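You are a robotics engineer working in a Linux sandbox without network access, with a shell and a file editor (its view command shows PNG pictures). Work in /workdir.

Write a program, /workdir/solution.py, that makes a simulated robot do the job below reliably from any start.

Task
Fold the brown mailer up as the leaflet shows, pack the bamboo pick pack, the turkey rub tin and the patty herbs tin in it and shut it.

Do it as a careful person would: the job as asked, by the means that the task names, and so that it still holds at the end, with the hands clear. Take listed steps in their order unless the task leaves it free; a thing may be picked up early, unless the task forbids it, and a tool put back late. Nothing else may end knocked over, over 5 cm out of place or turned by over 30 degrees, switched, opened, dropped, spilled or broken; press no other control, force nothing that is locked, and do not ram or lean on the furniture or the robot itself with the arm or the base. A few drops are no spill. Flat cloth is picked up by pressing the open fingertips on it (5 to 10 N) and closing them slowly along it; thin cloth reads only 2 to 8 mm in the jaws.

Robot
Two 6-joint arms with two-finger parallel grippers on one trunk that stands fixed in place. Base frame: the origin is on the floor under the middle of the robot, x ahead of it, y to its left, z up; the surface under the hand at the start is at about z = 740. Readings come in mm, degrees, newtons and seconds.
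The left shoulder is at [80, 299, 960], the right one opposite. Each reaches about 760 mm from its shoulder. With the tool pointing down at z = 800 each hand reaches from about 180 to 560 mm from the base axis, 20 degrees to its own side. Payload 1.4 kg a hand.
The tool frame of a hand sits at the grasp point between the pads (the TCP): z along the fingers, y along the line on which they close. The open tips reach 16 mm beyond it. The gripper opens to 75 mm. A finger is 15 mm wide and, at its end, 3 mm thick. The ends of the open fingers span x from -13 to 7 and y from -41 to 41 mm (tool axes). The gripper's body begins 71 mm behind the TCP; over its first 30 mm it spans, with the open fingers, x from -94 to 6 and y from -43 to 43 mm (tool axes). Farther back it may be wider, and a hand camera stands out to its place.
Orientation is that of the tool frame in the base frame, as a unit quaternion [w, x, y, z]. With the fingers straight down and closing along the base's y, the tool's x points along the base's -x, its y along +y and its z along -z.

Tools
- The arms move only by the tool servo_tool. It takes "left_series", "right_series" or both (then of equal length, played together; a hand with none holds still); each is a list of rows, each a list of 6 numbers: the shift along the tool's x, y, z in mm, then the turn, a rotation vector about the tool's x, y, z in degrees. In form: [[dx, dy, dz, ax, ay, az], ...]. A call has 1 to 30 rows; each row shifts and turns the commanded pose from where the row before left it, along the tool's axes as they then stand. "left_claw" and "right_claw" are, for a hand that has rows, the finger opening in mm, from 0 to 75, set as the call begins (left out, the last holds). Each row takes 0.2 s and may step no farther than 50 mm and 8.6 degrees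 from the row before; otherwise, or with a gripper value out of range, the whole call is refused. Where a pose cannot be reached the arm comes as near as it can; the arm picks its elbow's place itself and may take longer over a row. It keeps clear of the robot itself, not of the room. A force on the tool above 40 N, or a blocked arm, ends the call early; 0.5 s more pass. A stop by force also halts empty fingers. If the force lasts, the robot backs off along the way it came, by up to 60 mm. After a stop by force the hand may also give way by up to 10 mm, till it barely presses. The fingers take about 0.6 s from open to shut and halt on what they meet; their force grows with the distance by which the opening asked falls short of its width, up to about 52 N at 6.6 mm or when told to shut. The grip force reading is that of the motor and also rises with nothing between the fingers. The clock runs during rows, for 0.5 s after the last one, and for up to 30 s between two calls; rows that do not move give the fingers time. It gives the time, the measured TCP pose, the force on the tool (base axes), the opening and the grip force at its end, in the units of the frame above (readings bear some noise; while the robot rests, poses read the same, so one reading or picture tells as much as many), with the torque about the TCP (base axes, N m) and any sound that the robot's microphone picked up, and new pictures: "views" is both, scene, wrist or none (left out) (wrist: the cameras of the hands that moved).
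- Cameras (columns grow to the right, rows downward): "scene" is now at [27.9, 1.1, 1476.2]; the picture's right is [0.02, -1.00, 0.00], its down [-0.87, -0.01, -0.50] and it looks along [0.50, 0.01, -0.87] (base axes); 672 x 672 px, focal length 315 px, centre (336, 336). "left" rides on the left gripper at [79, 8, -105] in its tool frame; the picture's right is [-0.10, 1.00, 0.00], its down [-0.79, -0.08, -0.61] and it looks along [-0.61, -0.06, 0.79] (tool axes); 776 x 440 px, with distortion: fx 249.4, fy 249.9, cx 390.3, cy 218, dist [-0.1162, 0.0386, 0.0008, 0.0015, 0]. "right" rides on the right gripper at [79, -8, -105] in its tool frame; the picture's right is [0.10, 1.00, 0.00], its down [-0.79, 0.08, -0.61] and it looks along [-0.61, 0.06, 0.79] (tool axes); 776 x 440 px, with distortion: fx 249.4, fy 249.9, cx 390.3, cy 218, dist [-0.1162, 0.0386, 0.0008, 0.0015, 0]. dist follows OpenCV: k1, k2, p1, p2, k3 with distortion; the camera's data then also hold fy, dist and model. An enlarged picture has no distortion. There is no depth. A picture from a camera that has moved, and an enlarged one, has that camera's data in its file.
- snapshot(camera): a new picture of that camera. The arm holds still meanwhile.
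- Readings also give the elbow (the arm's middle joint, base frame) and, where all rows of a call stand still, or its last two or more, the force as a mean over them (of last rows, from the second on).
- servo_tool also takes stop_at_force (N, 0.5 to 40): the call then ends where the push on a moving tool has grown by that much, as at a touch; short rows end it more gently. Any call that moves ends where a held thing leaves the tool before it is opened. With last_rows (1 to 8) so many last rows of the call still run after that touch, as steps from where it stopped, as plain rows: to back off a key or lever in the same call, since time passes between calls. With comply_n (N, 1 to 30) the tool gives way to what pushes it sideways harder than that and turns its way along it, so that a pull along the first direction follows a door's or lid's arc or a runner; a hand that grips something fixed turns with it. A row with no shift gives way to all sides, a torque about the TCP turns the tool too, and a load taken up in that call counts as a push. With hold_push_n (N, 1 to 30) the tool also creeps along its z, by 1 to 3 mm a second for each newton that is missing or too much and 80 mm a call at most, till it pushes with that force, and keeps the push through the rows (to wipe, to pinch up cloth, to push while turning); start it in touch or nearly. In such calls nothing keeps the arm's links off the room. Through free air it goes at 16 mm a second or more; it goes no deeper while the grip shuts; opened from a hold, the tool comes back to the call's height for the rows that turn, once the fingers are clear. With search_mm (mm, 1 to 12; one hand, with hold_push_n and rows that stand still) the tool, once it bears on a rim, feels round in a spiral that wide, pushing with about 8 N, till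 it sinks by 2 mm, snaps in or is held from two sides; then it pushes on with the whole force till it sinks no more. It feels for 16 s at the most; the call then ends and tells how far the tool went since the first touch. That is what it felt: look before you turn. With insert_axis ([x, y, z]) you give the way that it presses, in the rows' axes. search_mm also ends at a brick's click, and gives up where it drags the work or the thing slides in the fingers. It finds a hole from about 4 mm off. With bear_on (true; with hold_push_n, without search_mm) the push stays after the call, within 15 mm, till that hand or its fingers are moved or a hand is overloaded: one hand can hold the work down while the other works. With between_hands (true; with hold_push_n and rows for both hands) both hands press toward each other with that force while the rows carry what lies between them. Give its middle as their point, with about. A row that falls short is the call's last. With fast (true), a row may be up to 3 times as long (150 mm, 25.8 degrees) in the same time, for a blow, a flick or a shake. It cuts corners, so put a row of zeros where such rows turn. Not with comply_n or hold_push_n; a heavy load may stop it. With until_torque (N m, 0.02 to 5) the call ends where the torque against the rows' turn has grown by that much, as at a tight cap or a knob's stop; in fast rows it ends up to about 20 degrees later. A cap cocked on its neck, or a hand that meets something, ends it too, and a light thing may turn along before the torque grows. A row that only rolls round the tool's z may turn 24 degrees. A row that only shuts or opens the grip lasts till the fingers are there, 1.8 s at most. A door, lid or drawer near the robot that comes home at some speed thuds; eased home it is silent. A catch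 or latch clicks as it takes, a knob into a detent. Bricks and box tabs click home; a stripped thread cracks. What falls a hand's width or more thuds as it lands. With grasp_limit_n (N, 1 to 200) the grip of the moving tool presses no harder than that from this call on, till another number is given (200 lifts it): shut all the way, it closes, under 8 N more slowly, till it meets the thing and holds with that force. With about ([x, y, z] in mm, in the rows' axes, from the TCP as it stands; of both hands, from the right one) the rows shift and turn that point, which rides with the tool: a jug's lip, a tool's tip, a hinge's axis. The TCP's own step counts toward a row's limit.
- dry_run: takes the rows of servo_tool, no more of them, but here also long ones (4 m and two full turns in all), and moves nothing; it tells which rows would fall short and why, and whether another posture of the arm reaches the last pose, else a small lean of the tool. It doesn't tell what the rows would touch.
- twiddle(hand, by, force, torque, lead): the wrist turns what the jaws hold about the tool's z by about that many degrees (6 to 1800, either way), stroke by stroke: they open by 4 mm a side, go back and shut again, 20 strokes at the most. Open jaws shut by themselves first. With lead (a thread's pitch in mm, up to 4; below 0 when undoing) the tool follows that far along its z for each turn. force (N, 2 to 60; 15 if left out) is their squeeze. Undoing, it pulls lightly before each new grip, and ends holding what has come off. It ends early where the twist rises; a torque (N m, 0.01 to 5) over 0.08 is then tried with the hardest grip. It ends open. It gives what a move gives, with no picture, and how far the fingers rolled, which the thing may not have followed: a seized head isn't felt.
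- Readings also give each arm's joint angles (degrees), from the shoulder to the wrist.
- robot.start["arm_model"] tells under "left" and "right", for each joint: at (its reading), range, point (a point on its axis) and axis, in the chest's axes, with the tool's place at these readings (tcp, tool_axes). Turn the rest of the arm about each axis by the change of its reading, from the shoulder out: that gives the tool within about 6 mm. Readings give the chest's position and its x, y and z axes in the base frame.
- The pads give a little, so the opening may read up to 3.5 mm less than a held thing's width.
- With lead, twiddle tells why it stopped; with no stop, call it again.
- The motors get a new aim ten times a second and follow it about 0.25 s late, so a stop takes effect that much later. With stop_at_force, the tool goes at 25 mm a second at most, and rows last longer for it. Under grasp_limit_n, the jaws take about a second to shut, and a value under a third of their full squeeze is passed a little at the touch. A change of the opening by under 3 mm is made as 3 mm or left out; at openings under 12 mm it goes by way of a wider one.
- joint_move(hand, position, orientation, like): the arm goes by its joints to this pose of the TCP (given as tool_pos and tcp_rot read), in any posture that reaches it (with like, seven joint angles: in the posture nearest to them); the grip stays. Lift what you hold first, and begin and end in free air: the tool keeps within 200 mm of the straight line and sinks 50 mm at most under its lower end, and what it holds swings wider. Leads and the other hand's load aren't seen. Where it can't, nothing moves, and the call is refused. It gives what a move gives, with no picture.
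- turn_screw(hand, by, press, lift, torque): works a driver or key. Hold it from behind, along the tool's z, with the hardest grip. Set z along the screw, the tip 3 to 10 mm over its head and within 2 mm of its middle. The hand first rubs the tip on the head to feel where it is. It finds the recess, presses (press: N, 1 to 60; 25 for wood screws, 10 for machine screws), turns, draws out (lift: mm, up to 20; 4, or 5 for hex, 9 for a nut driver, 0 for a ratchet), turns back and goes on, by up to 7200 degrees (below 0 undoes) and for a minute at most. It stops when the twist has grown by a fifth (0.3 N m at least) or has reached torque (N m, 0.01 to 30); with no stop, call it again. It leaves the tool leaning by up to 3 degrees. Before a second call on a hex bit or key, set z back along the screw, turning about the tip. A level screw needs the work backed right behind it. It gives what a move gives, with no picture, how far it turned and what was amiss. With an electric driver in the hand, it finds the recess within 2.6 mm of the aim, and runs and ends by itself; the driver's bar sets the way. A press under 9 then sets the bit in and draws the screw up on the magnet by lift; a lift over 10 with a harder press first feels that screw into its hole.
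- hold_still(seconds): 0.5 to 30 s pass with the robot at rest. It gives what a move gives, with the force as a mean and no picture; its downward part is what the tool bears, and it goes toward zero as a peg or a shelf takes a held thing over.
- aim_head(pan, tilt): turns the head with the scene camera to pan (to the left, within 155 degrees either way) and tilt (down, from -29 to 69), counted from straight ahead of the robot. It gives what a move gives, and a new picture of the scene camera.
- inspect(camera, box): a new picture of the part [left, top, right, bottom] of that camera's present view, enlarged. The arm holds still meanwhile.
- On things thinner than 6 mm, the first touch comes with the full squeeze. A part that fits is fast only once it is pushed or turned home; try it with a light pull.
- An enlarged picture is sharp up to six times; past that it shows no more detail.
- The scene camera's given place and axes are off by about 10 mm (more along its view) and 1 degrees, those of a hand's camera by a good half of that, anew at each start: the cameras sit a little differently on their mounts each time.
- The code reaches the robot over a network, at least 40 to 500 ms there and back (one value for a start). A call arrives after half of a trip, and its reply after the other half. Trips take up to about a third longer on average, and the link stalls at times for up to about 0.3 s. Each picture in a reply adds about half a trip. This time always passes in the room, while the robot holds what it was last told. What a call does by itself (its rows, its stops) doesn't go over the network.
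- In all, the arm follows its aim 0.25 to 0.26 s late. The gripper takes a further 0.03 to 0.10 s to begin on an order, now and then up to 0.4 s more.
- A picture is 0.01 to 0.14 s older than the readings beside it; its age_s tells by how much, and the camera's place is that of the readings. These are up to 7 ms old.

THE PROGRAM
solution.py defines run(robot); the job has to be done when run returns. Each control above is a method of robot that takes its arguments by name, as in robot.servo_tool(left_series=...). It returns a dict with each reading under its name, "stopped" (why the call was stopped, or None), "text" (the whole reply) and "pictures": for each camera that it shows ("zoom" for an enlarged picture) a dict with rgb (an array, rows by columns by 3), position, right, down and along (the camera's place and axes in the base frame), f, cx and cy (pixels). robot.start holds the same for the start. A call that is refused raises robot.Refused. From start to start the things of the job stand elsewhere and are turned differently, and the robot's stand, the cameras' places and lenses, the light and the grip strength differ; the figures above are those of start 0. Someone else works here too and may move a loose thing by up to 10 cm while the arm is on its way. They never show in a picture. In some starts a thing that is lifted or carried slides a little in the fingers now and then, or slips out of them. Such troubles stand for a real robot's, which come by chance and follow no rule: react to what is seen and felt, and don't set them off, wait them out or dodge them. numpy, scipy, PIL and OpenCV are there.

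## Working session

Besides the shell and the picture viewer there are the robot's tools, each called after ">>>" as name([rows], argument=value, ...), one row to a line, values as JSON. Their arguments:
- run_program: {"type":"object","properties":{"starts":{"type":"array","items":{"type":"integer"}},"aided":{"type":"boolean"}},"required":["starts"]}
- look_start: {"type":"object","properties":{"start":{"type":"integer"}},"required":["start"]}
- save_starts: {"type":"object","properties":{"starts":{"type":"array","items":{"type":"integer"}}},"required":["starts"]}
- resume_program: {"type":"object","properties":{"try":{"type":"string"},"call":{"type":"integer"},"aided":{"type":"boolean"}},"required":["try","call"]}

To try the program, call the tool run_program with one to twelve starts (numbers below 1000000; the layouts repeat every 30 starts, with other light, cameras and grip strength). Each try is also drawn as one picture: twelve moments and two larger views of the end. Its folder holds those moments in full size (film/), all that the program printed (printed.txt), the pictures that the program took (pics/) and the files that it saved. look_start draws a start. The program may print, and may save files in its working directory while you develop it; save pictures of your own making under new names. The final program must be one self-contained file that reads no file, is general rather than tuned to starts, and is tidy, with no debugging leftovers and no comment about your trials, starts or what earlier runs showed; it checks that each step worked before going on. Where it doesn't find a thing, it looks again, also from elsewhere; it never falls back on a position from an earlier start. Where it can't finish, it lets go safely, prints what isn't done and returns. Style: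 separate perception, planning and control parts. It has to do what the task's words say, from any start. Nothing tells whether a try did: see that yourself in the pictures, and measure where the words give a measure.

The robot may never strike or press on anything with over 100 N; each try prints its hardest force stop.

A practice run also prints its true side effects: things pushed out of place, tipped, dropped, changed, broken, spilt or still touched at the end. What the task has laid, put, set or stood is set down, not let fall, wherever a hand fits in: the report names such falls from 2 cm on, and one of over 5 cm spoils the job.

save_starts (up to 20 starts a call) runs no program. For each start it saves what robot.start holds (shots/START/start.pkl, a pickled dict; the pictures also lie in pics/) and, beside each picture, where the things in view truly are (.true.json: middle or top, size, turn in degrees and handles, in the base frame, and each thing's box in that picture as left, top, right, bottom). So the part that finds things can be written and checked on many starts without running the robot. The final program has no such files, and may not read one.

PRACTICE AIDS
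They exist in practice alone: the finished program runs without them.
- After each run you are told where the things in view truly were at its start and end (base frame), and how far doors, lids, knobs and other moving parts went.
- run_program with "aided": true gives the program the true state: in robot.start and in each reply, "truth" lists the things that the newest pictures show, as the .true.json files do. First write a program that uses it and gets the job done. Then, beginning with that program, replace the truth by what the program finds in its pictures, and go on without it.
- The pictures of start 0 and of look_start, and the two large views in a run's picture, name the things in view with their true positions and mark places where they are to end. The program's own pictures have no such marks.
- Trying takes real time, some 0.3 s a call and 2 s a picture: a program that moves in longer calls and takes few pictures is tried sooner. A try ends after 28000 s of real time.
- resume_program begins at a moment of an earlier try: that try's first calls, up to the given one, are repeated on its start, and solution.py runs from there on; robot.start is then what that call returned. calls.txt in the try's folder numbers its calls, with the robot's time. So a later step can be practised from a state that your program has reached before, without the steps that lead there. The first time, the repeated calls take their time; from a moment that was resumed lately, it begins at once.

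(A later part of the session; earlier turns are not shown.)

>>> run_program(starts=[21], aided=true)

```text
start 21: the program ran to its end; ended at 1 s after 6 calls; force stops 0; side effects: none; picture: runs/003_start21/film.png
truly, at the start (base frame, mm): brown mailer middle [404.0, -71.0, 741.0], turned -58.0 degrees; bamboo pick pack middle [298.0, -325.0, 749.0], turned -160.0 degrees; brown mailer inside top [407.0, -68.0, 743.0], turned -58.0 degrees; turkey rub tin middle [560.0, 331.0, 750.0], turned -73.0 degrees; patty herbs tin middle [413.0, 246.0, 750.0], turned 133.0 degrees; brown mailer front wall middle [329.0, -117.0, 741.0], turned to 0.0 degrees (shut 90.0, open 0.0); brown mailer right front ear middle [393.0, -218.0, 741.0], turned to -0.0 degrees (shut 90.0, open 0.0); brown mailer right outer wall middle [472.0, -181.0, 741.0], turned to -0.0 degrees (shut 90.0, open 0.0); brown mailer right wall top middle [490.0, -211.0, 741.0], turned to 0.0 degrees (shut 90.0, open 0.0); brown mailer right inner wall middle [508.0, -240.0, 741.0], turned to 0.0 degrees (shut 90.0, open 0.0); brown mailer left front ear middle [267.0, -14.0, 741.0], turned to -0.0 degrees (shut 90.0, open 0.0); brown mailer back wall middle [479.0, -24.0, 741.0], turned to -0.0 degrees (shut 90.0, open 0.0); brown mailer right back ear middle [540.0, -127.0, 741.0], turned to 0.0 degrees (shut 90.0, open 0.0); brown mailer left outer wall middle [336.0, 40.0, 741.0], turned to -0.0 degrees (shut 90.0, open 0.0); brown mailer left wall top middle [317.0, 70.0, 741.0], turned to 0.0 degrees (shut 90.0, open 0.0); brown mailer left back ear middle [415.0, 77.0, 741.0], turned to 0.0 degrees (shut 90.0, open 0.0)
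truly, at the end (base frame, mm): brown mailer middle [404.0, -71.0, 741.0], turned -58.0 degrees; bamboo pick pack middle [298.0, -325.0, 749.0], turned -160.0 degrees; brown mailer inside top [407.0, -68.0, 743.0], turned -58.0 degrees; turkey rub tin middle [560.0, 331.0, 750.0], turned -73.0 degrees; patty herbs tin middle [413.0, 246.0, 750.0], turned 133.0 degrees; brown mailer front wall middle [329.0, -117.0, 741.0], turned to 0.0 degrees (shut 90.0, open 0.0); brown mailer right front ear middle [393.0, -218.0, 741.0], turned to -0.0 degrees (shut 90.0, open 0.0); brown mailer right outer wall middle [472.0, -181.0, 741.0], turned to -0.0 degrees (shut 90.0, open 0.0); brown mailer right wall top middle [490.0, -211.0, 741.0], turned to 0.0 degrees (shut 90.0, open 0.0); brown mailer right inner wall middle [508.0, -240.0, 741.0], turned to 0.0 degrees (shut 90.0, open 0.0); brown mailer left front ear middle [267.0, -14.0, 741.0], turned to -0.0 degrees (shut 90.0, open 0.0); brown mailer back wall middle [479.0, -24.0, 741.0], turned to -0.0 degrees (shut 90.0, open 0.0); brown mailer right back ear middle [540.0, -127.0, 741.0], turned to 0.0 degrees (shut 90.0, open 0.0); brown mailer left outer wall middle [336.0, 40.0, 741.0], turned to -0.0 degrees (shut 90.0, open 0.0); brown mailer left wall top middle [317.0, 70.0, 741.0], turned to 0.0 degrees (shut 90.0, open 0.0); brown mailer left back ear middle [415.0, 77.0, 741.0], turned to 0.0 degrees (shut 90.0, open 0.0)
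truly, parts that move: brown mailer front wall turns from 90 (shut) to 0 (open) degrees: 0 at the start, 0 to 0 on the way, 0 at the end; brown mailer right front ear turns from 90 (shut) to 0 (open) degrees: -0 at the start, -0 to -0 on the way, -0 at the end; brown mailer right outer wall turns from 90 (shut) to 0 (open) degrees: -0 at the start, -0 to -0 on the way, -0 at the end; brown mailer right wall top turns from 90 (shut) to 0 (open) degrees: 0 at the start, 0 to 0 on the way, 0 at the end; brown mailer right inner wall turns from 90 (shut) to 0 (open) degrees: 0 at the start, 0 to 0 on the way, 0 at the end; brown mailer left front ear turns from 90 (shut) to 0 (open) degrees: -0 at the start, -0 to -0 on the way, -0 at the end; brown mailer back wall turns from 90 (shut) to 0 (open) degrees: -0 at the start, -0 to -0 on the way, -0 at the end; brown mailer right back ear turns from 90 (shut) to 0 (open) degrees: 0 at the start, 0 to 0 on the way, 0 at the end
50.0], 'size': [53.0, 53.0, 20.0], 'yaw': -73.0, 'tilt': 0, 'foot_top_z': [740.0, 760.0]}
{'name': 'patty herbs tin', 'centre': [413.0, 246.0, 750.0], 'size': [53.0, 53.0, 20.0], 'yaw': 133.0, 'tilt': 0, 'foot_top_z': [740.0, 760.0]}
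{'name': 'brown mailer front wall', 'centre': [329.0, -117.0, 741.0], 'moves': 'turns', 'axis': [-0.52, 0.85, 0.0], 'pivot': [356.0, -100.0, 741.0], 'now': 0.0, 'shut_open': [90.0, 0.0]}
{'name': 'brown mailer right front ear', 'centre': [393.0, -218.0, 741.0], 'handles': [[406.0, -233.0, 741.0]], 'moves': 'turns', 'axis': [-0.85, -0.52, 0.0], 'pivot': [378.0, -198.0, 741.0], 'now': -0.0, 'shut_open': [90.0, 0.0]}
{'name': 'brown mailer right outer wall', 'centre': [472.0, -181.0, 741.0], 'moves': 'turns', 'axis': [-0.85, -0.52, 0.0], 'pivot': [455.0, -154.0, 741.0], 'now': -0.0, 'shut_open': [90.0, 0.0]}
{'name': 'brown mailer right wall top', 'centre': [490.0, -211.0, 741.0], 'moves': 'turns', 'axis': [-0.85, -0.52, 0.0], 'pivot': [488.0, -208.0, 741.0], 'now': 0.0, 'shut_open': [90.0, 0.0]}
{'name': 'brown mailer right inner wall', 'centre': [508.0, -240.0, 741.0], 'handles': [[520.0, -260.0, 741.0]], 'moves': 'turns', 'axis': [-0.85, -0.52, 0.0], 'pivot': [492.0, -214.0, 741.0], 'now': 0.0, 'shut_open': [90.0, 0.0]}
{'name': 'brown mailer left front ear', 'centre': [267.0, -14.0, 741.0], 'handles': [[260.0, 5.0, 741.0]], 'moves': 'turns', 'axis': [0.85, 0.52, 0.0], 'pivot': [278.0, -36.0, 741.0], 'now': -0.0, 'shut_open': [90.0, 0.0]}
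{'name': 'brown mailer back wall', 'centre': [479.0, -24.0, 741.0], 'moves': 'turns', 'axis': [0.52, -0.85, 0.0], 'pivot': [452.0, -41.0, 741.0], 'now': -0.0, 'shut_open': [90.0, 0.0]}
{'name': 'brown mailer right back ear', 'centre': [540.0, -127.0, 741.0], 'handles': [[547.0, -146.0, 741.0]], 'moves': 'turns', 'axis': [-0.85, -0.52, 0.0], 'pivot': [529.0, -105.0, 741.0], 'now': 0.0, 'shut_open': [90.0, 0.0]}
{'name': 'brown mailer left outer wall', 'centre': [336.0, 40.0, 741.0], 'moves': 'turns', 'axis': [0.85, 0.52, 0.0], 'pivot': [352.0, 13.0, 741.0], 'now': -0.0, 'shut_open': [90.0, 0.0]}
{'name': 'brown mailer left wall top', 'centre': [317.0, 70.0, 741.0], 'moves': 'turns', 'axis': [0.85, 0.52, 0.0], 'pivot': [319.0, 67.0, 741.0], 'now': 0.0, 'shut_open': [90.0, 0.0]}
{'name': 'brown mailer left back ear', 'centre': [415.0, 77.0, 741.0], 'handles': [[401.0, 92.0, 741.0]], 'moves': 'turns', 'axis': [0.85, 0.52, 0.0], 'pivot': [430.0, 57.0, 741.0], 'now': 0.0, 'shut_open': [90.0, 0.0]}
```

```bash
cd /workdir; ls -R runs/003_start21; head -c 1500 runs/003_start21/printed.txt; cat runs/003_start21/calls.txt; python3 -c "
from PIL import Image
import glob
fs=sorted(glob.glob('runs/003_start21/pics/*zoom*.png'));print([Image.open(f).size for f in fs])
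"
```

```text
runs/003_start21:
calls.txt
film
film.png
pics
printed.txt
solution.py

runs/003_start21/film:
00_0s.png
01_0s.png
02_0s.png
03_0s.png
04_0s.png
05_0s.png
06_1s.png
07_1s.png
08_1s.png
09_1s.png
10_1s.png
11_1s.png

runs/003_start21/pics:
000_left.json
000_left.png
000_right.json
000_right.png
000_scene.json
000_scene.png
001_zoom.json
001_zoom.png
002_zoom.json
002_zoom.png
003_zoom.json
003_zoom.png
004_zoom.json
004_zoom.png
005_zoom.json
005_zoom.png
006_zoom.json
006_zoom.png
3.54 times; it has an f, cx and cy of its own
{'position': array([  34.1,   -6.9, 1482.9]), 'right': array([-0.0852, -0.9964,  0.    ]), 'down': array([-0.8186,  0.07  , -0.5701]), 'along': array([ 0.568 , -0.0486, -0.8216]), 'f': 1184.9, 'cx': 321.9, 'cy': 198.1, 'age_s': 0.092}
['Refused', 'start']
{'name': 'brown mailer', 'centre': [404.0, -71.0, 741.0], 'size': [196.0, 113.0, 3.0], 'yaw': -58.0, 'tilt': 0, 'foot_top_z': [740.0, 743.0]}
{'name': 'bamboo pick pack', 'centre': [298.0, -325.0, 749.0], 'size': [100.0, 40.0, 18.0], 'yaw': -160.0, 'tilt': 0, 'foot_top_z': [740.0, 758.0]}
{'name': 'brown mailer inside', 'top': [407.0, -68.0, 743.0], 'size': [152.0, 86.0], 'yaw': -58.0}
{'name': 'turkey rub tin', 'centre': [560.0, 331.0, 750.0], 'size': [53.0, 53.0, 20.0], 'yaw': -73.0, 'tilt': 0, 'foot_top_z': [740.0, 760.0]}
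{'name': 'patty herbs tin', 'centre': [413.0, 246.0, 750.0], 'size': [53.0, 53.0, 20.0], 'yaw': 133.0, 'tilt': 0, 'foot_top_z': [740.0, 760.0]}
{'name': 'brown mailer front wall', 'centre': [329.0, -117.0, 741.0], 'moves': 'turns', 'axis': [-0.52, 0.85, 0.0], 'pivot': [356.0, -100.0, 741.0], 'now': 0.0, 'shut_open': [90.0, 0.0]}
{'name': 'brown mailer right front ear', 'centre': [393.0, -218.0, 741.0], 'handles': [[406.0, -233.0, 741.0]], 'moves': 'turns', 'axis': [-0.85, -0.52, 0.0], 'pivot': [378.0, -198.0, 741.0], 'now': -0.0, 'shut_open': [90.0, 0.0]}
{'name': 'brown mailer right outer wall', 'centre': [472.0, -181.0, 741.0], 'moves': 'turns', 'axis': [-1 0.1 s inspect
2 0.3 s inspect
3 0.5 s inspect
4 0.6 s inspect
5 0.8 s inspect
6 1.0 s inspect
[(672, 672), (672, 672), (672, 672), (672, 672), (672, 672), (672, 672)]
```

```bash
cd /workdir; python3 -c "
from PIL import Image
import glob
fs=sorted(glob.glob('runs/003_start21/pics/*zoom*.png'))
W=Image.new('RGB',(672*2,672*2))
for i,f in enumerate(fs[1:5]): W.paste(Image.open(f),((i%2)*672,(i//2)*672))
W.save('/tmp/a.png')
"
```

```text
(no output)
```

View /tmp/a.png

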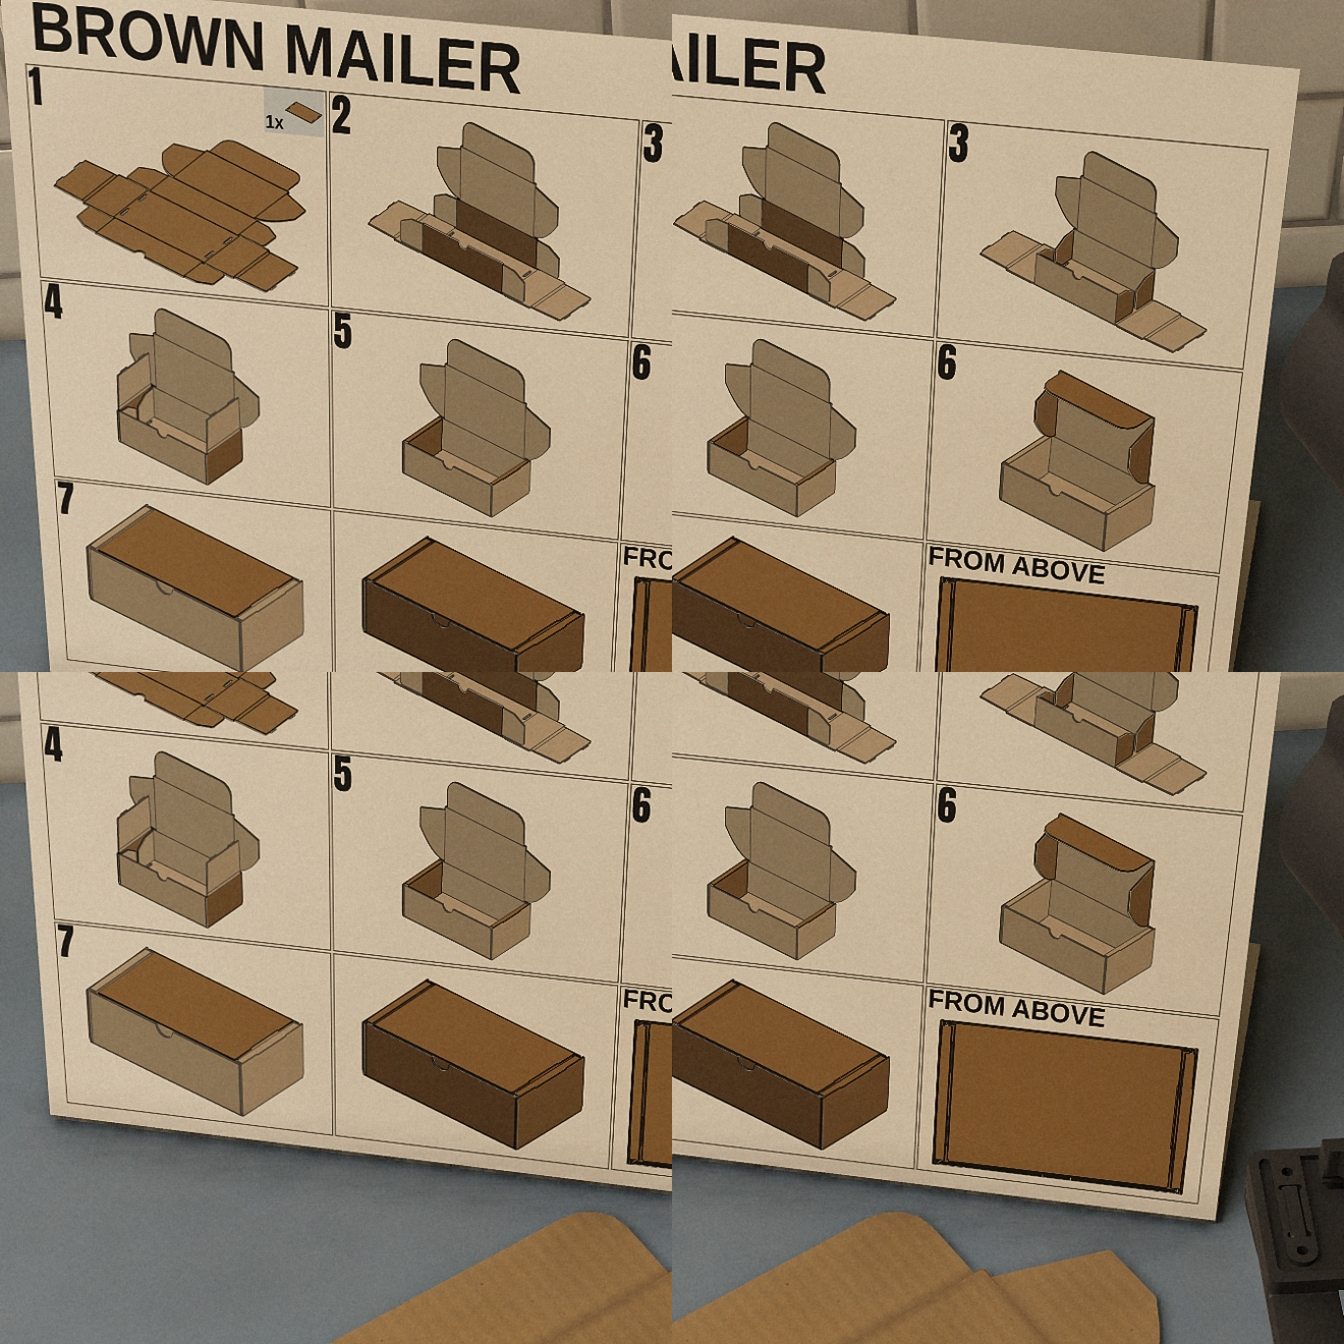

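View /workdir/runs/003_start21/pics/006_zoom.png

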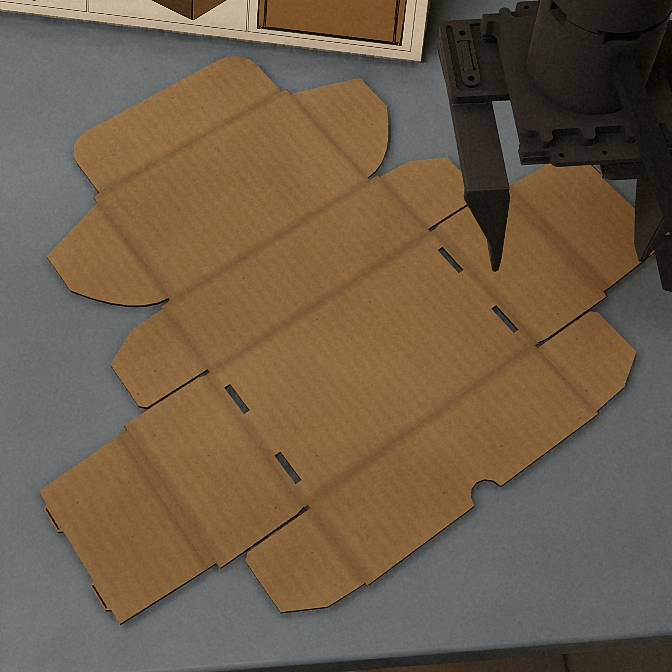

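View /workdir/runs/003_start21/film.png

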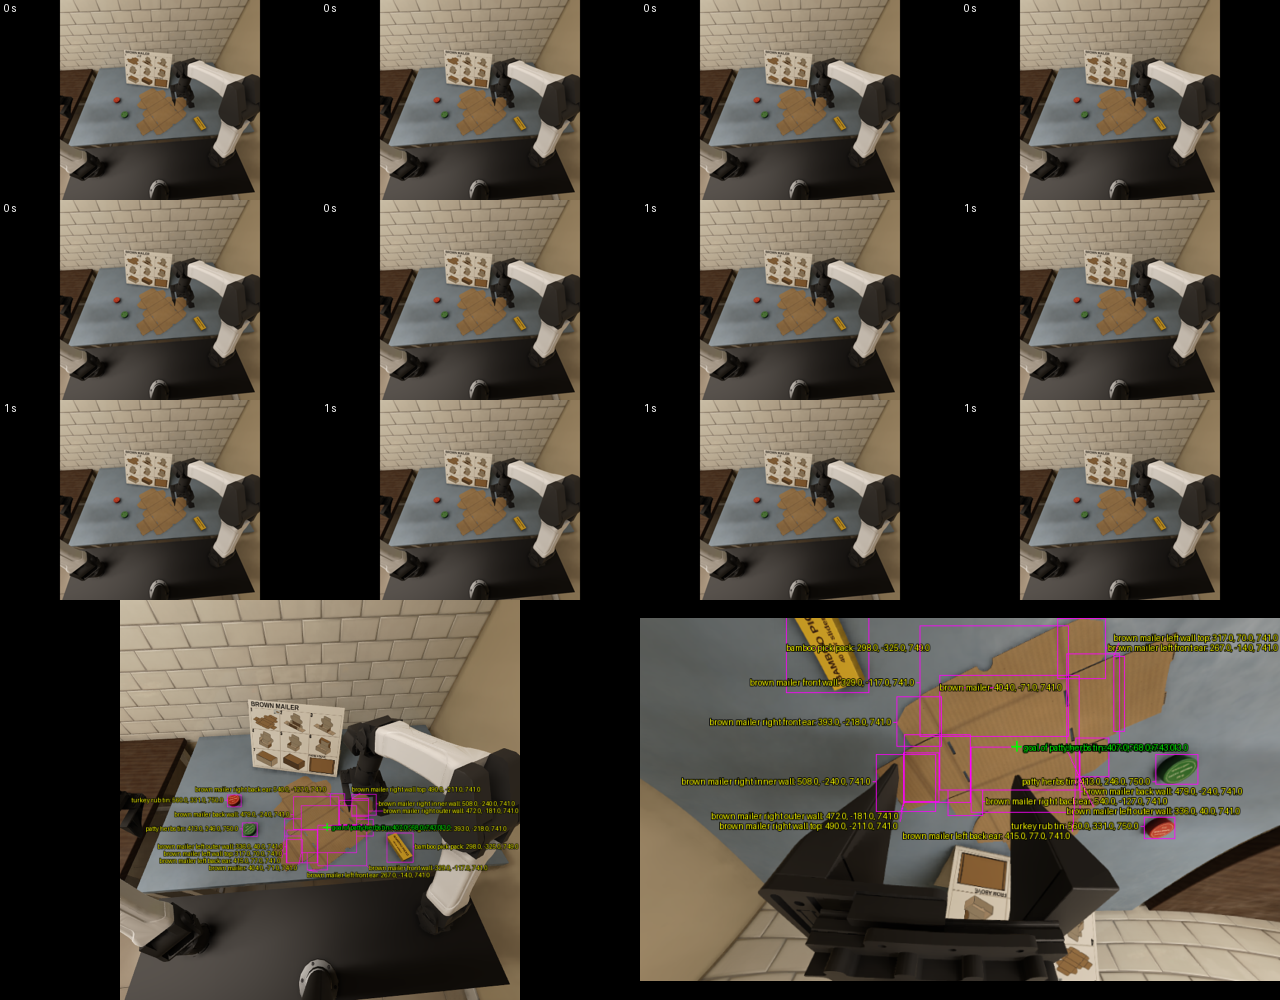

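```bash
cd /workdir; mkdir -p tools; cat > /tmp/geo.py <<'E'
import json,numpy as np,collections
A=collections.defaultdict(list)
for s in range(32):
    T={}
    for c in ('scene','left','right'):
        for t in json.load(open(f'shots/{s}/pics/000_{c}.true.json'))['things']: T[t['name']]=t
    m=T['brown mailer']; c=np.array(m['centre']); 
    a=np.radians(m['yaw'])
    R=np.array([[np.cos(a),np.sin(a),0],[-np.sin(a),np.cos(a),0],[0,0,1]])
    for n,t in T.items():
        if 'pivot' in t:
            A[n].append(np.r_[R@(np.array(t['pivot'])-c),R@(np.array(t['centre'])-c),R@np.array(t['axis']),R@(np.array(t['handles'][0])-c) if 'handles' in t else [0,0,0]])
np.set_printoptions(precision=1,suppress=True,linewidth=200)
for n in sorted(A): print(f'{n[13:]:18s}',len(A[n]),np.mean(A[n],0))
E
python3 /tmp/geo.py
cat > /tmp/rect.py <<'E'
import json,numpy as np,cv2
d=json.load(open('runs/003_start21/pics/006_zoom.json')); im=cv2.imread('runs/003_start21/pics/006_zoom.png')
a=np.radians(-58.3); c=np.array([404,-71,743.])
xs=np.arange(-260,260,1/3); ys=np.arange(320,-140,-1/3)
X,Y=np.meshgrid(xs,ys)
P=c+X[...,None]*np.array([np.cos(a),np.sin(a),0])+Y[...,None]*np.array([-np.sin(a),np.cos(a),0])-d['position']
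z=P@d['along']; u=d['f']*(P@d['right'])/z+d['cx']; v=d['f']*(P@d['down'])/z+d['cy']
o=cv2.remap(im,u.astype('f'),v.astype('f'),cv2.INTER_CUBIC)
cv2.imwrite('/tmp/a.png',o)
E
python3 /tmp/rect.py
```

```text
back wall          27 [-0.  56.4  0.  -0.1 88.3  0.   1.   0.   0.   0.   0.   0. ]
front wall         29 [  0.  -56.4   0.    0.  -87.7   0.   -1.   -0.    0.    0.    0.    0. ]
left back ear      21 [ -95.1   88.8    0.  -120.1   86.7    0.     0.     1.     0.  -139.5   82.7    0. ]
left front ear     25 [ -95.   -88.8    0.  -120.   -86.7    0.    -0.     1.     0.  -139.4  -82.9    0. ]
left inner wall    20 [-168.2   -0.2    0.  -199.1   -0.2    0.    -0.     1.     0.  -222.3   -0.1    0. ]
left lid wing      14 [ -87.4  172.6    0.  -110.4  174.7    0.    -0.     1.     0.  -133.2  186.     0. ]
left outer wall    25 [ -98.4    0.1    0.  -130.    -0.     0.    -0.     1.     0.     0.     0.     0. ]
left wall top      24 [-161.4   -0.     0.  -165.    -0.1    0.    -0.     1.     0.     0.     0.     0. ]
lid                15 [ -0.3 119.5   0.   -0.3 174.4   0.    1.    0.    0.    0.    0.    0. ]
right back ear     23 [ 94.8  88.8   0.  119.8  86.6   0.    0.   -1.    0.  139.4  82.9   0. ]
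right front ear    29 [ 94.9 -88.8   0.  120.  -86.6   0.    0.   -1.    0.  139.3 -82.7   0. ]
right inner wall   22 [167.9   0.    0.  199.    0.1   0.    0.   -1.    0.  222.3   0.1   0. ]
right lid wing     13 [ 86.7 173.    0.  110.  175.    0.    0.   -1.    0.  132.7 186.4   0. ]
right outer wall   27 [ 98.2   0.1   0.  129.9  -0.    0.    0.   -1.    0.    0.    0.    0. ]
right wall top     25 [161.    0.    0.  164.8   0.1   0.    0.   -1.    0.    0.    0.    0. ]
tuck flap          13 [ -0.3 229.    0.   -0.3 257.1   0.    1.    0.    0.   -0.4 277.3   0. ]
```

View /tmp/a.png

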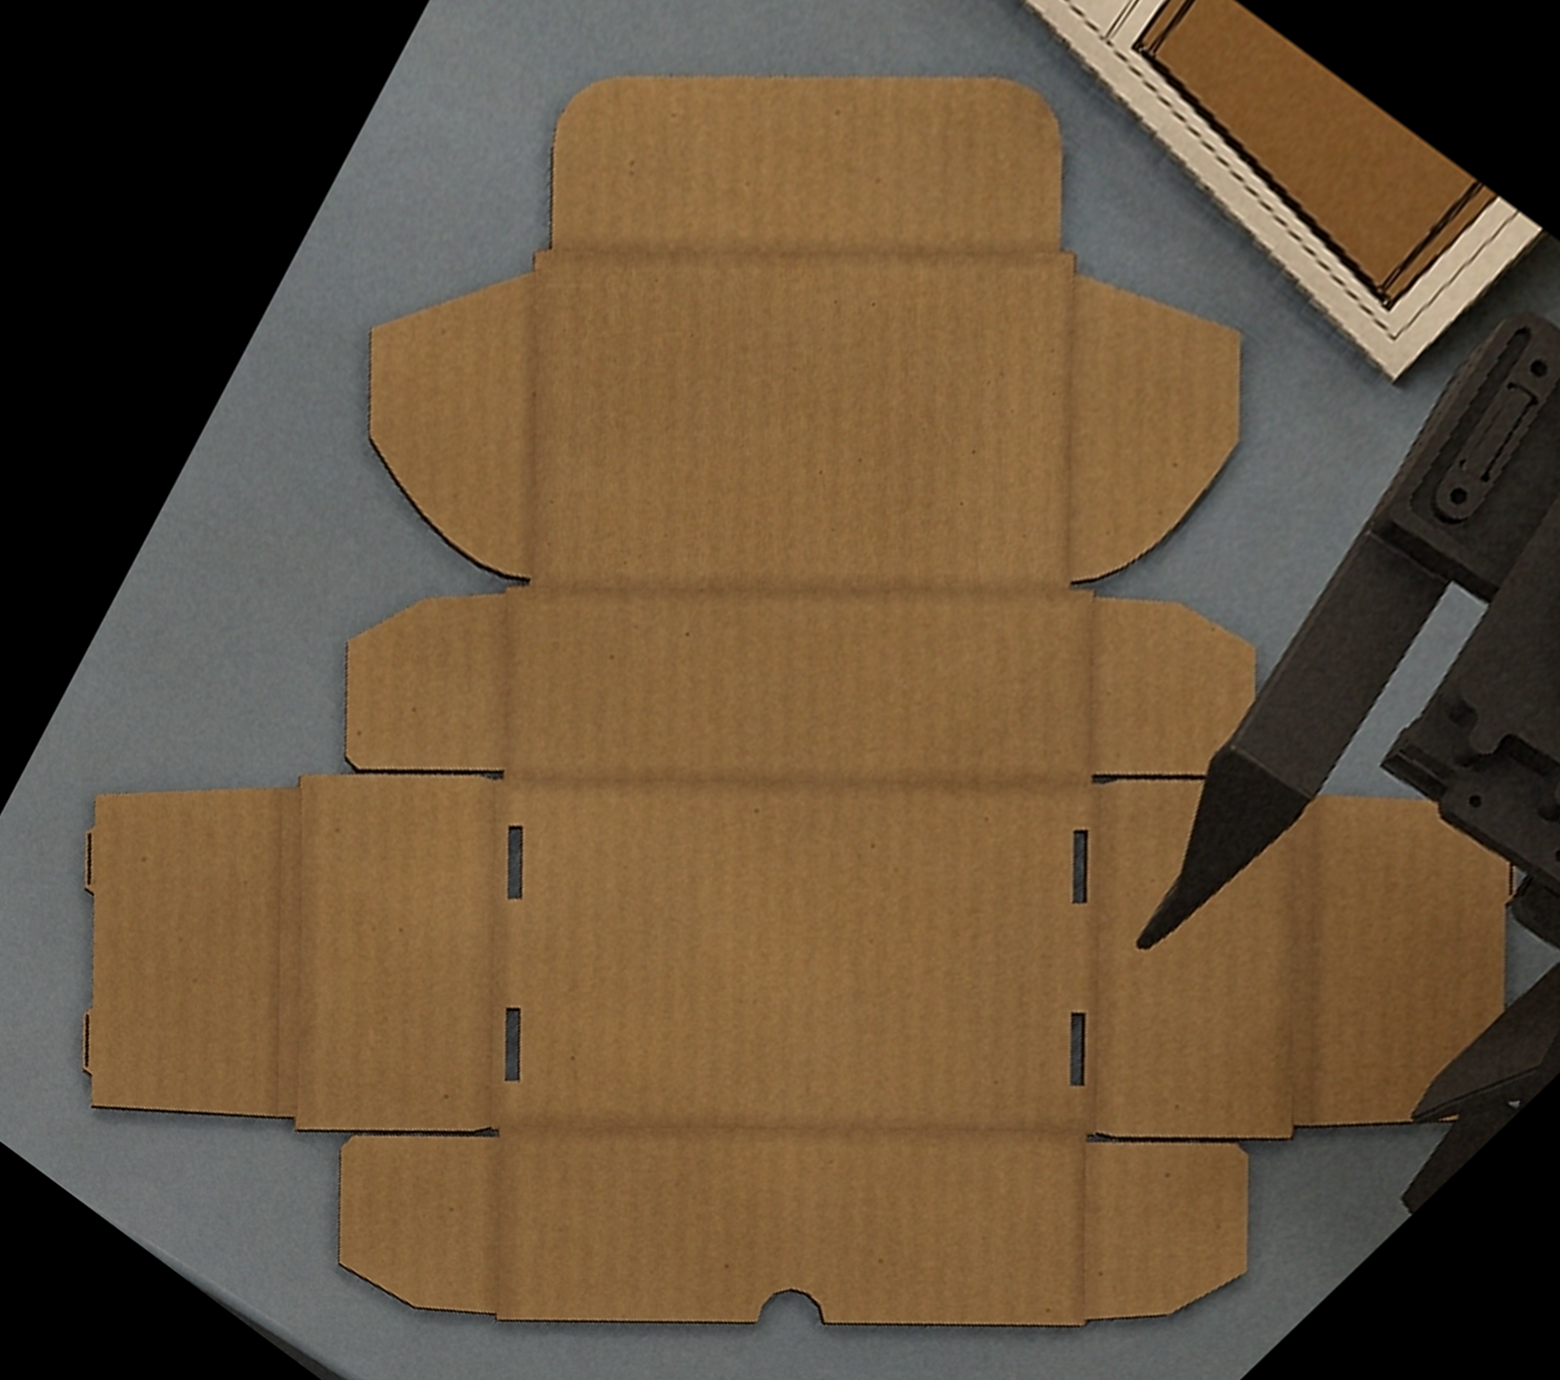

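```bash
cd /workdir; cat > solution.py <<'E'
import numpy as np, json, time, os
from scipy.spatial.transform import Rotation as Rot
np.set_printoptions(precision=1,suppress=True,linewidth=200)
def pose(r,h):
    q=r[h+'_tcp_rot']; T=np.eye(4); T[:3,:3]=Rot.from_quat([q[1],q[2],q[3],q[0]]).as_matrix(); T[:3,3]=r[h+'_tool_pos']; return T
def rows(A,B,v=30,w=8):
    rv=Rot.from_matrix(A[:3,:3].T@B[:3,:3]).as_rotvec()
    n=int(max(1,np.ceil(np.linalg.norm(B[:3,3]-A[:3,3])/v),np.ceil(np.degrees(np.linalg.norm(rv))/w)))
    out=[];R=A[:3,:3]
    for i in range(n):
        out.append([float(x) for x in np.r_[R.T@(B[:3,3]-A[:3,3])/n,np.degrees(rv)/n]]); R=R@Rot.from_rotvec(rv/n).as_matrix()
    return out
def mk(p,R): T=np.eye(4);T[:3,:3]=R;T[:3,3]=p;return T
D=np.diag([-1.,1,-1])
def run(robot):
    print(os.getcwd(), os.path.exists('/workdir/tools'))
    r=robot.start
    C={h:pose(r,h) for h in ('left','right')}
    def go(h,B,**k):
        r=robot.servo_tool(**{h+'_series':rows(C[h],B)},**k); C[h]=B; M=pose(r,h)
        print(h,B[:3,3],'err',M[:3,3]-B[:3,3],np.degrees(Rot.from_matrix(M[:3,:3]@B[:3,:3].T).as_rotvec()),'F',r[h+'_ft_force'],r['time'],r['stopped'])
        return r
    for i in range(3): r=go('left',C['left'])
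    print(r['text'])
    for p in ([400,200,900],[400,200,900],[400,200,900],[400,200,850],[400,200,900],[402,200,900],[404,200,900],[406,200,900],[408,200,900],[410,200,900],[408,200,900],[406,200,900],[404,200,900],[402,200,900],[400,200,900],[400,202,900],[400,204,900],[400,206,900],[400,204,900],[400,202,900],[400,200,900],[400,200,898],[400,200,896],[400,200,894],[400,200,896],[400,200,898],[400,200,900],[550,200,850],[300,200,850]):
        r=go('left',mk(p,D))
    r=go('left',mk([400,200,850],D),views='both')
    print(r['text'])
    go('right',mk([330,-300,950],D))
    Rz=lambda a:Rot.from_euler('z',a,degrees=True).as_matrix()
    Ry=lambda a:Rot.from_euler('y',a,degrees=True).as_matrix()
    Rx=lambda a:Rot.from_euler('x',a,degrees=True).as_matrix()
    r=go('left',mk([400,50,1050],Rz(-90)@Ry(-90)@D),views='scene'); print(r['text'])
    robot.inspect(camera='scene',box=[150,200,370,420])
    r=go('left',mk([400,50,1050],Rx(0)@Rot.from_rotvec([0,np.radians(55),0]).as_matrix()@Rz(-90)@Ry(-90)@D),views='scene',left_claw=0); print(r['text'])
    robot.inspect(camera='scene',box=[150,200,370,420])
    r=go('left',mk([400,50,1050],Rot.from_rotvec([0,np.radians(-35),0]).as_matrix()@Rz(-90)@Ry(-90)@D),views='both',left_claw=0); print(r['text'])
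    robot.inspect(camera='scene',box=[150,200,370,420])
    r=go('left',C['left'],left_claw=75)
    robot.inspect(camera='scene',box=[150,200,370,420])
    print(robot.dry_run(left_series=[[0,0,600,0,0,0]]))
E
```

```text
(no output)
```

>>> run_program(starts=[14])

```text
start 14: the program ran to its end; ended at 46 s after 43 calls; force stops 0; side effects: none; picture: runs/004_start14/film.png
truly, at the start (base frame, mm): brown mailer middle [439.0, 76.0, 741.0], turned -91.0 degrees; bamboo pick pack middle [556.0, -266.0, 749.0], turned -41.0 degrees; brown mailer inside top [443.0, 76.0, 743.0], turned -91.0 degrees; turkey rub tin middle [604.0, 272.0, 750.0], turned 77.0 degrees; patty herbs tin middle [692.0, 356.0, 750.0], turned 65.0 degrees; brown mailer right front ear middle [350.0, -42.0, 741.0], turned to -0.0 degrees (shut 90.0, open 0.0); brown mailer left inner wall middle [444.0, 275.0, 741.0], turned to 0.0 degrees (shut 90.0, open 0.0); brown mailer left front ear middle [356.0, 198.0, 741.0], turned to -0.0 degrees (shut 90.0, open 0.0); brown mailer left wall top middle [443.0, 241.0, 741.0], turned to 0.0 degrees (shut 90.0, open 0.0); brown mailer right inner wall middle [434.0, -123.0, 741.0], turned to 0.0 degrees (shut 90.0, open 0.0); brown mailer right wall top middle [435.0, -89.0, 741.0], turned to 0.0 degrees (shut 90.0, open 0.0); brown mailer left outer wall middle [443.0, 206.0, 741.0], turned to -0.0 degrees (shut 90.0, open 0.0); brown mailer right outer wall middle [436.0, -54.0, 741.0], turned to -0.0 degrees (shut 90.0, open 0.0); brown mailer front wall middle [352.0, 78.0, 741.0], turned to -0.0 degrees (shut 90.0, open 0.0); brown mailer left back ear middle [529.0, 194.0, 741.0], turned to 0.0 degrees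 (shut 90.0, open 0.0); brown mailer right back ear middle [523.0, -46.0, 741.0], turned to 0.0 degrees (shut 90.0, open 0.0)
truly, at the end (base frame, mm): brown mailer middle [439.0, 76.0, 741.0], turned -91.0 degrees; bamboo pick pack middle [556.0, -266.0, 749.0], turned -41.0 degrees; brown mailer inside top [443.0, 76.0, 743.0], turned -91.0 degrees; turkey rub tin middle [604.0, 272.0, 750.0], turned 77.0 degrees; patty herbs tin middle [692.0, 356.0, 750.0], turned 65.0 degrees; brown mailer right inner wall middle [434.0, -123.0, 741.0], turned to 0.0 degrees (shut 90.0, open 0.0); brown mailer front wall middle [352.0, 78.0, 741.0], turned to -0.0 degrees (shut 90.0, open 0.0); brown mailer right wall top middle [435.0, -89.0, 741.0], turned to 0.0 degrees (shut 90.0, open 0.0); brown mailer right front ear middle [350.0, -42.0, 741.0], turned to -0.0 degrees (shut 90.0, open 0.0); brown mailer right outer wall middle [436.0, -54.0, 741.0], turned to -0.0 degrees (shut 90.0, open 0.0); brown mailer left front ear middle [356.0, 198.0, 741.0], turned to -0.0 degrees (shut 90.0, open 0.0); brown mailer back wall middle [527.0, 74.0, 741.0], turned to -0.0 degrees (shut 90.0, open 0.0); brown mailer left outer wall middle [443.0, 206.0, 741.0], turned to -0.0 degrees (shut 90.0, open 0.0); brown mailer right back ear middle [523.0, -46.0, 741.0], turned to 0.0 degrees (shut 90.0, open 0.0); brown mailer left wall top middle [443.0, 241.0, 741.0], turned to 0.0 degrees (shut 90.0, open 0.0); brown mailer left back ear middle [529.0, 194.0, 741.0], turned to 0.0 degrees (shut 90.0, open 0.0)
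truly, parts that move: brown mailer right front ear turns from 90 (shut) to 0 (open) degrees: -0 at the start, -0 to -0 on the way, -0 at the end; brown mailer left inner wall turns from 90 (shut) to 0 (open) degrees: 0 at the start, 0 to 0 on the way, 0 at the end; brown mailer left front ear turns from 90 (shut) to 0 (open) degrees: -0 at the start, -0 to -0 on the way, -0 at the end; brown mailer left wall top turns from 90 (shut) to 0 (open) degrees: 0 at the start, 0 to 0 on the way, 0 at the end; brown mailer right inner wall turns from 90 (shut) to 0 (open) degrees: 0 at the start, 0 to 0 on the way, 0 at the end; brown mailer right wall top turns from 90 (shut) to 0 (open) degrees: 0 at the start, 0 to 0 on the way, 0 at the end; brown mailer left outer wall turns from 90 (shut) to 0 (open) degrees: -0 at the start, -0 to -0 on the way, -0 at the end; brown mailer right outer wall turns from 90 (shut) to 0 (open) degrees: -0 at the start, -0 to -0 on the way, -0 at the end
[-0.3, 9.7, 0.0, 101.4, 69.3, 90.3, -0.4]
right_elbow: [124.0, -300.1, 1219.9]
left joints allow a turn about the tool's z of: [120.0, -120.0]
chest position: [0.1, 0.0, 960.0]
chest axes: [[1.0, 0.0, 0.0], [0.0, 1.0, 0.0], [0.0, 0.0, 1.0]]
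head pan, tilt: [-0.3, 56.6]
left [ 400.   50. 1050.] err [-30.2   0.2   7.1] [-0.1 -0.5 -0.1] F [-0.2, -0.9, 0.3] 40.5 None
time: 40.5
left_tool_pos: [369.8, 50.2, 1057.1]
left_tcp_rot: [-0.215, -0.216, -0.673, 0.674]
left_ft_force: [-0.2, -0.9, 0.3]
left_torque: [0.01, 0.0, 0.0]
left_grip_width: 0.0
left_finger_force: 41.3
left_joint angles: [13.6, 10.9, 0.0, 125.8, -46.9, 13.6, 54.7]
left_elbow: [128.0, 284.1, 1218.9]
right_tool_pos: [329.0, -302.5, 948.2]
right_tcp_rot: [-0.003, -0.002, 1.0, -0.003]
right_ft_force: [1.5, 0.1, -0.1]
right_torque: [0.01, 0.03, 0.01]
right_grip_width: 75.1
right_finger_force: 0.1
right_joint angles: [-0.3, 9.7, 0.0, 101.4, 69.3, 90.3, -0.4]
right_elbow: [124.0, -300.1, 1219.9]
left joints allow a turn about the tool's z of: [170.0, -60.0]
chest position: [0.1, 0.0, 960.0]
chest axes: [[1.0, 0.0, 0.0], [0.0, 1.0, 0.0], [0.0, 0.0, 1.0]]
head pan, tilt: [-0.3, 56.6]
left [ 400.   50. 1050.] err [-26.8   0.9   6.3] [ 0.1  0.3 -0.4] F [0.3, 0.8, -0.3] 43.9 None
time: 43.9
left_tool_pos: [373.2, 50.9, 1056.3]
left_tcp_rot: [0.625, 0.628, 0.326, -0.33]
left_ft_force: [0.3, 0.8, -0.3]
left_torque: [0.0, 0.02, -0.05]
left_grip_width: 0.0
left_finger_force: 41.5
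left_joint angles: [16.0, -2.0, 0.0, 136.9, -44.6, 15.6, -35.1]
left_elbow: [70.9, 297.0, 1223.9]
right_tool_pos: [329.0, -302.6, 948.2]
right_tcp_rot: [-0.003, -0.002, 1.0, -0.003]
right_ft_force: [0.3, -0.3, -0.9]
right_torque: [-0.07, -0.05, 0.0]
right_grip_width: 75.1
right_finger_force: 0.0
right_joint angles: [-0.3, 9.6, 0.0, 101.4, 69.3, 90.3, -0.4]
right_elbow: [124.0, -300.1, 1219.9]
left joints allow a turn about the tool's z of: [80.0, -150.0]
chest position: [0.1, 0.0, 960.0]
chest axes: [[1.0, 0.0, 0.0], [0.0, 1.0, 0.0], [0.0, 0.0, 1.0]]
head pan, tilt: [-0.3, 56.6]
left [ 400.   50. 1050.] err [-28.1   0.7   5.7] [-0.  -0.1 -0. ] F [0.1, 0.3, -0.7] 45.5 None
{'stopped': None, 'text': 'left hand would fall short: row 1 (row 1: the arm would meet the other arm; short by 278.0 mm and 0.0 degrees; no clear posture reaches the last pose from here)', 'left hand would fall short': 'row 1 (row 1: the arm would meet the other arm; short by 278.0 mm and 0.0 degrees; no clear posture reaches the last pose from here)', 'pictures': {}}
```

```bash
cd /workdir; head -1 runs/004_start14/printed.txt; grep err runs/004_start14/printed.txt; ls runs/004_start14/pics | grep png | tr '\n' ' '; cat > tools/mont.py <<'E'
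import sys
from PIL import Image, ImageDraw
import os
cols=int(sys.argv[1]); w=int(sys.argv[2]); fs=sys.argv[3:]
ims=[Image.open(f).convert('RGB') for f in fs]
ims=[im.resize((w,int(im.height*w/im.width)),Image.LANCZOS) for im in ims]
rows=[ims[i:i+cols] for i in range(0,len(ims),cols)]
H=[max(i.height for i in r) for r in rows]
W=Image.new('RGB',(cols*w,sum(H)))
k=0
for j,r in enumerate(rows):
    for i,im in enumerate(r):
        ImageDraw.Draw(im).text((3,3),os.path.basename(fs[k])[:-4],fill=(255,255,0)); k+=1
        W.paste(im,(i*w,sum(H[:j])))
W.save('/tmp/a.png')
E
python3 tools/mont.py 3 520 runs/004_start14/pics/*zoom.png runs/004_start14/pics/03*left.png
```

```text
/workdir/runs/004_start14 True
left [364.8 282.3 950.6] err [0.2 0.1 0. ] [0. 0. 0.] F [0.6, 0.1, 0.0] 0.8 None
left [364.8 282.3 950.6] err [0.2 0.1 0. ] [0. 0. 0.] F [-0.3, -0.2, 0.3] 1.7 None
left [364.8 282.3 950.6] err [0.2 0.1 0. ] [0. 0. 0.] F [-0.5, -1.1, -0.7] 2.5 None
left [400. 200. 900.] err [-2.6  1.1  0.6] [-0.1  0.   0. ] F [-0.9, -0.1, 0.1] 4.0 None
left [400. 200. 900.] err [-1.5  0.6  0.6] [-0.1  0.   0. ] F [-2.0, 0.8, -0.1] 4.8 None
left [400. 200. 900.] err [-1.2  0.8  0.7] [-0.1  0.   0. ] F [-1.9, 1.4, 0.8] 5.7 None
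left [400. 200. 850.] err [ 1.2 -0.1  3.7] [-0.2 -0.3  0. ] F [-0.9, 0.0, 0.9] 6.7 None
left [400. 200. 900.] err [-0.8  0.5 -2.6] [0.  0.5 0. ] F [0.7, 0.3, -0.8] 7.8 None
left [402. 200. 900.] err [ 0.4  0.7 -0.4] [-0.1  0.1  0.1] F [-2.6, 0.6, -0.7] 8.6 None
left [404. 200. 900.] err [ 0.6 -1.   1. ] [-0.2 -0.3  0. ] F [-1.4, 1.6, -0.6] 9.5 None
left [406. 200. 900.] err [-0.6 -0.4  0.7] [-0.2 -0.2  0.1] F [-1.6, 0.2, -0.4] 10.4 None
left [408. 200. 900.] err [-0.5 -0.6  1.8] [-0.2 -0.2  0.1] F [-0.8, -0.2, 0.6] 11.3 None
left [410. 200. 900.] err [-0.3 -0.9  1.3] [-0.1 -0.2  0. ] F [-2.3, 0.0, -0.5] 12.1 None
left [408. 200. 900.] err [ 1.  -1.6  0.8] [-0.1 -0.1 -0.1] F [1.4, -0.2, -0.6] 13.0 None
left [406. 200. 900.] err [ 0.   0.1 -1.2] [0.  0.5 0. ] F [2.6, -0.4, 0.3] 13.8 None
left [404. 200. 900.] err [-0.1 -0.5 -1.4] [ 0.   0.5 -0.1] F [3.3, -0.5, 0.8] 14.7 None
left [402. 200. 900.] err [-0.1  0.5 -1.1] [0.  0.5 0. ] F [1.7, 0.0, 0.7] 15.5 None
left [400. 200. 900.] err [ 0.3  0.4 -2.3] [0.  0.5 0. ] F [1.6, 0.0, -0.4] 16.4 None
left [400. 202. 900.] err [-0.6 -0.3 -2. ] [0.  0.6 0.1] F [0.4, -0.5, 0.2] 17.2 None
left [400. 204. 900.] err [-0.4 -1.3 -2.1] [0.1 0.6 0. ] F [1.5, 0.0, 0.8] 18.1 None
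left [400. 206. 900.] err [-0.4 -1.3 -2. ] [0.  0.6 0. ] F [1.0, -0.4, 0.4] 18.9 None
left [400. 204. 900.] err [-1.   0.8 -1.8] [0.1 0.6 0.1] F [-2.6, 0.3, 0.3] 19.8 None
left [400. 202. 900.] err [-1.1  0.8 -1.7] [0.  0.5 0. ] F [-0.1, -0.1, 0.2] 20.6 None
left [400. 200. 900.] err [-1.7  1.1 -1.8] [0.  0.5 0. ] F [-0.4, -0.6, 0.0] 21.5 None
left [400. 200. 898.] err [-0.6  1.   0. ] [-0.1  0.2  0. ] F [0.9, -0.9, -0.4] 22.3 None
left [400. 200. 896.] err [0.1 1.3 1.2] [-0.1  0.1  0. ] F [0.9, 0.5, 0.1] 23.2 None
left [400. 200. 894.] err [0.5 0.6 1.5] [-0.1  0.   0. ] F [-0.9, 0.7, -0.2] 24.0 None
left [400. 200. 896.] err [0.  0.7 0. ] [-0.1  0.1  0. ] F [0.6, 0.0, -0.5] 24.9 None
left [400. 200. 898.] err [-0.5  0.9 -0.8] [-0.1  0.2  0. ] F [-1.1, 0.7, 0.3] 25.7 None
left [400. 200. 900.] err [ 0.1  1.1 -1.5] [-0.1  0.2  0. ] F [-0.1, 0.1, 0.4] 26.6 None
left [550. 200. 850.] err [ 2.7 -7.5 11.4] [-1.5 -7.7  0. ] F [-1.7, 0.9, 0.4] 28.4 None
left [300. 200. 850.] err [-25.8   0.8   6.1] [-0.2  0.1  0. ] F [0.5, -0.3, 0.3] 30.9 None
left [400. 200. 850.] err [-26.7  -1.9   6.7] [-0.3 -0.8  0. ] F [-2.1, 0.6, 0.3] 32.3 None
right [ 330. -300.  950.] err [-0.6 -2.6 -1.9] [-0.3  0.3  0.2] F [1.8, 0.2, -0.1] 34.5 None
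left [ 400.   50. 1050.] err [-26.    0.8  10.6] [-0.  -0.8  0.6] F [-1.6, -0.2, 0.6] 38.2 None
left [ 400.   50. 1050.] err [-30.2   0.2   7.1] [-0.1 -0.5 -0.1] F [-0.2, -0.9, 0.3] 40.5 None
left [ 400.   50. 1050.] err [-26.8   0.9   6.3] [ 0.1  0.3 -0.4] F [0.3, 0.8, -0.3] 43.9 None
left [ 400.   50. 1050.] err [-28.1   0.7   5.7] [-0.  -0.1 -0. ] F [0.1, 0.3, -0.7] 45.5 None
000_left.png 000_right.png 000_scene.png 038_left.png 038_scene.png 040_scene.png 041_zoom.png 042_scene.png 043_zoom.png 044_left.png 044_scene.png 045_zoom.png 047_zoom.png 
```

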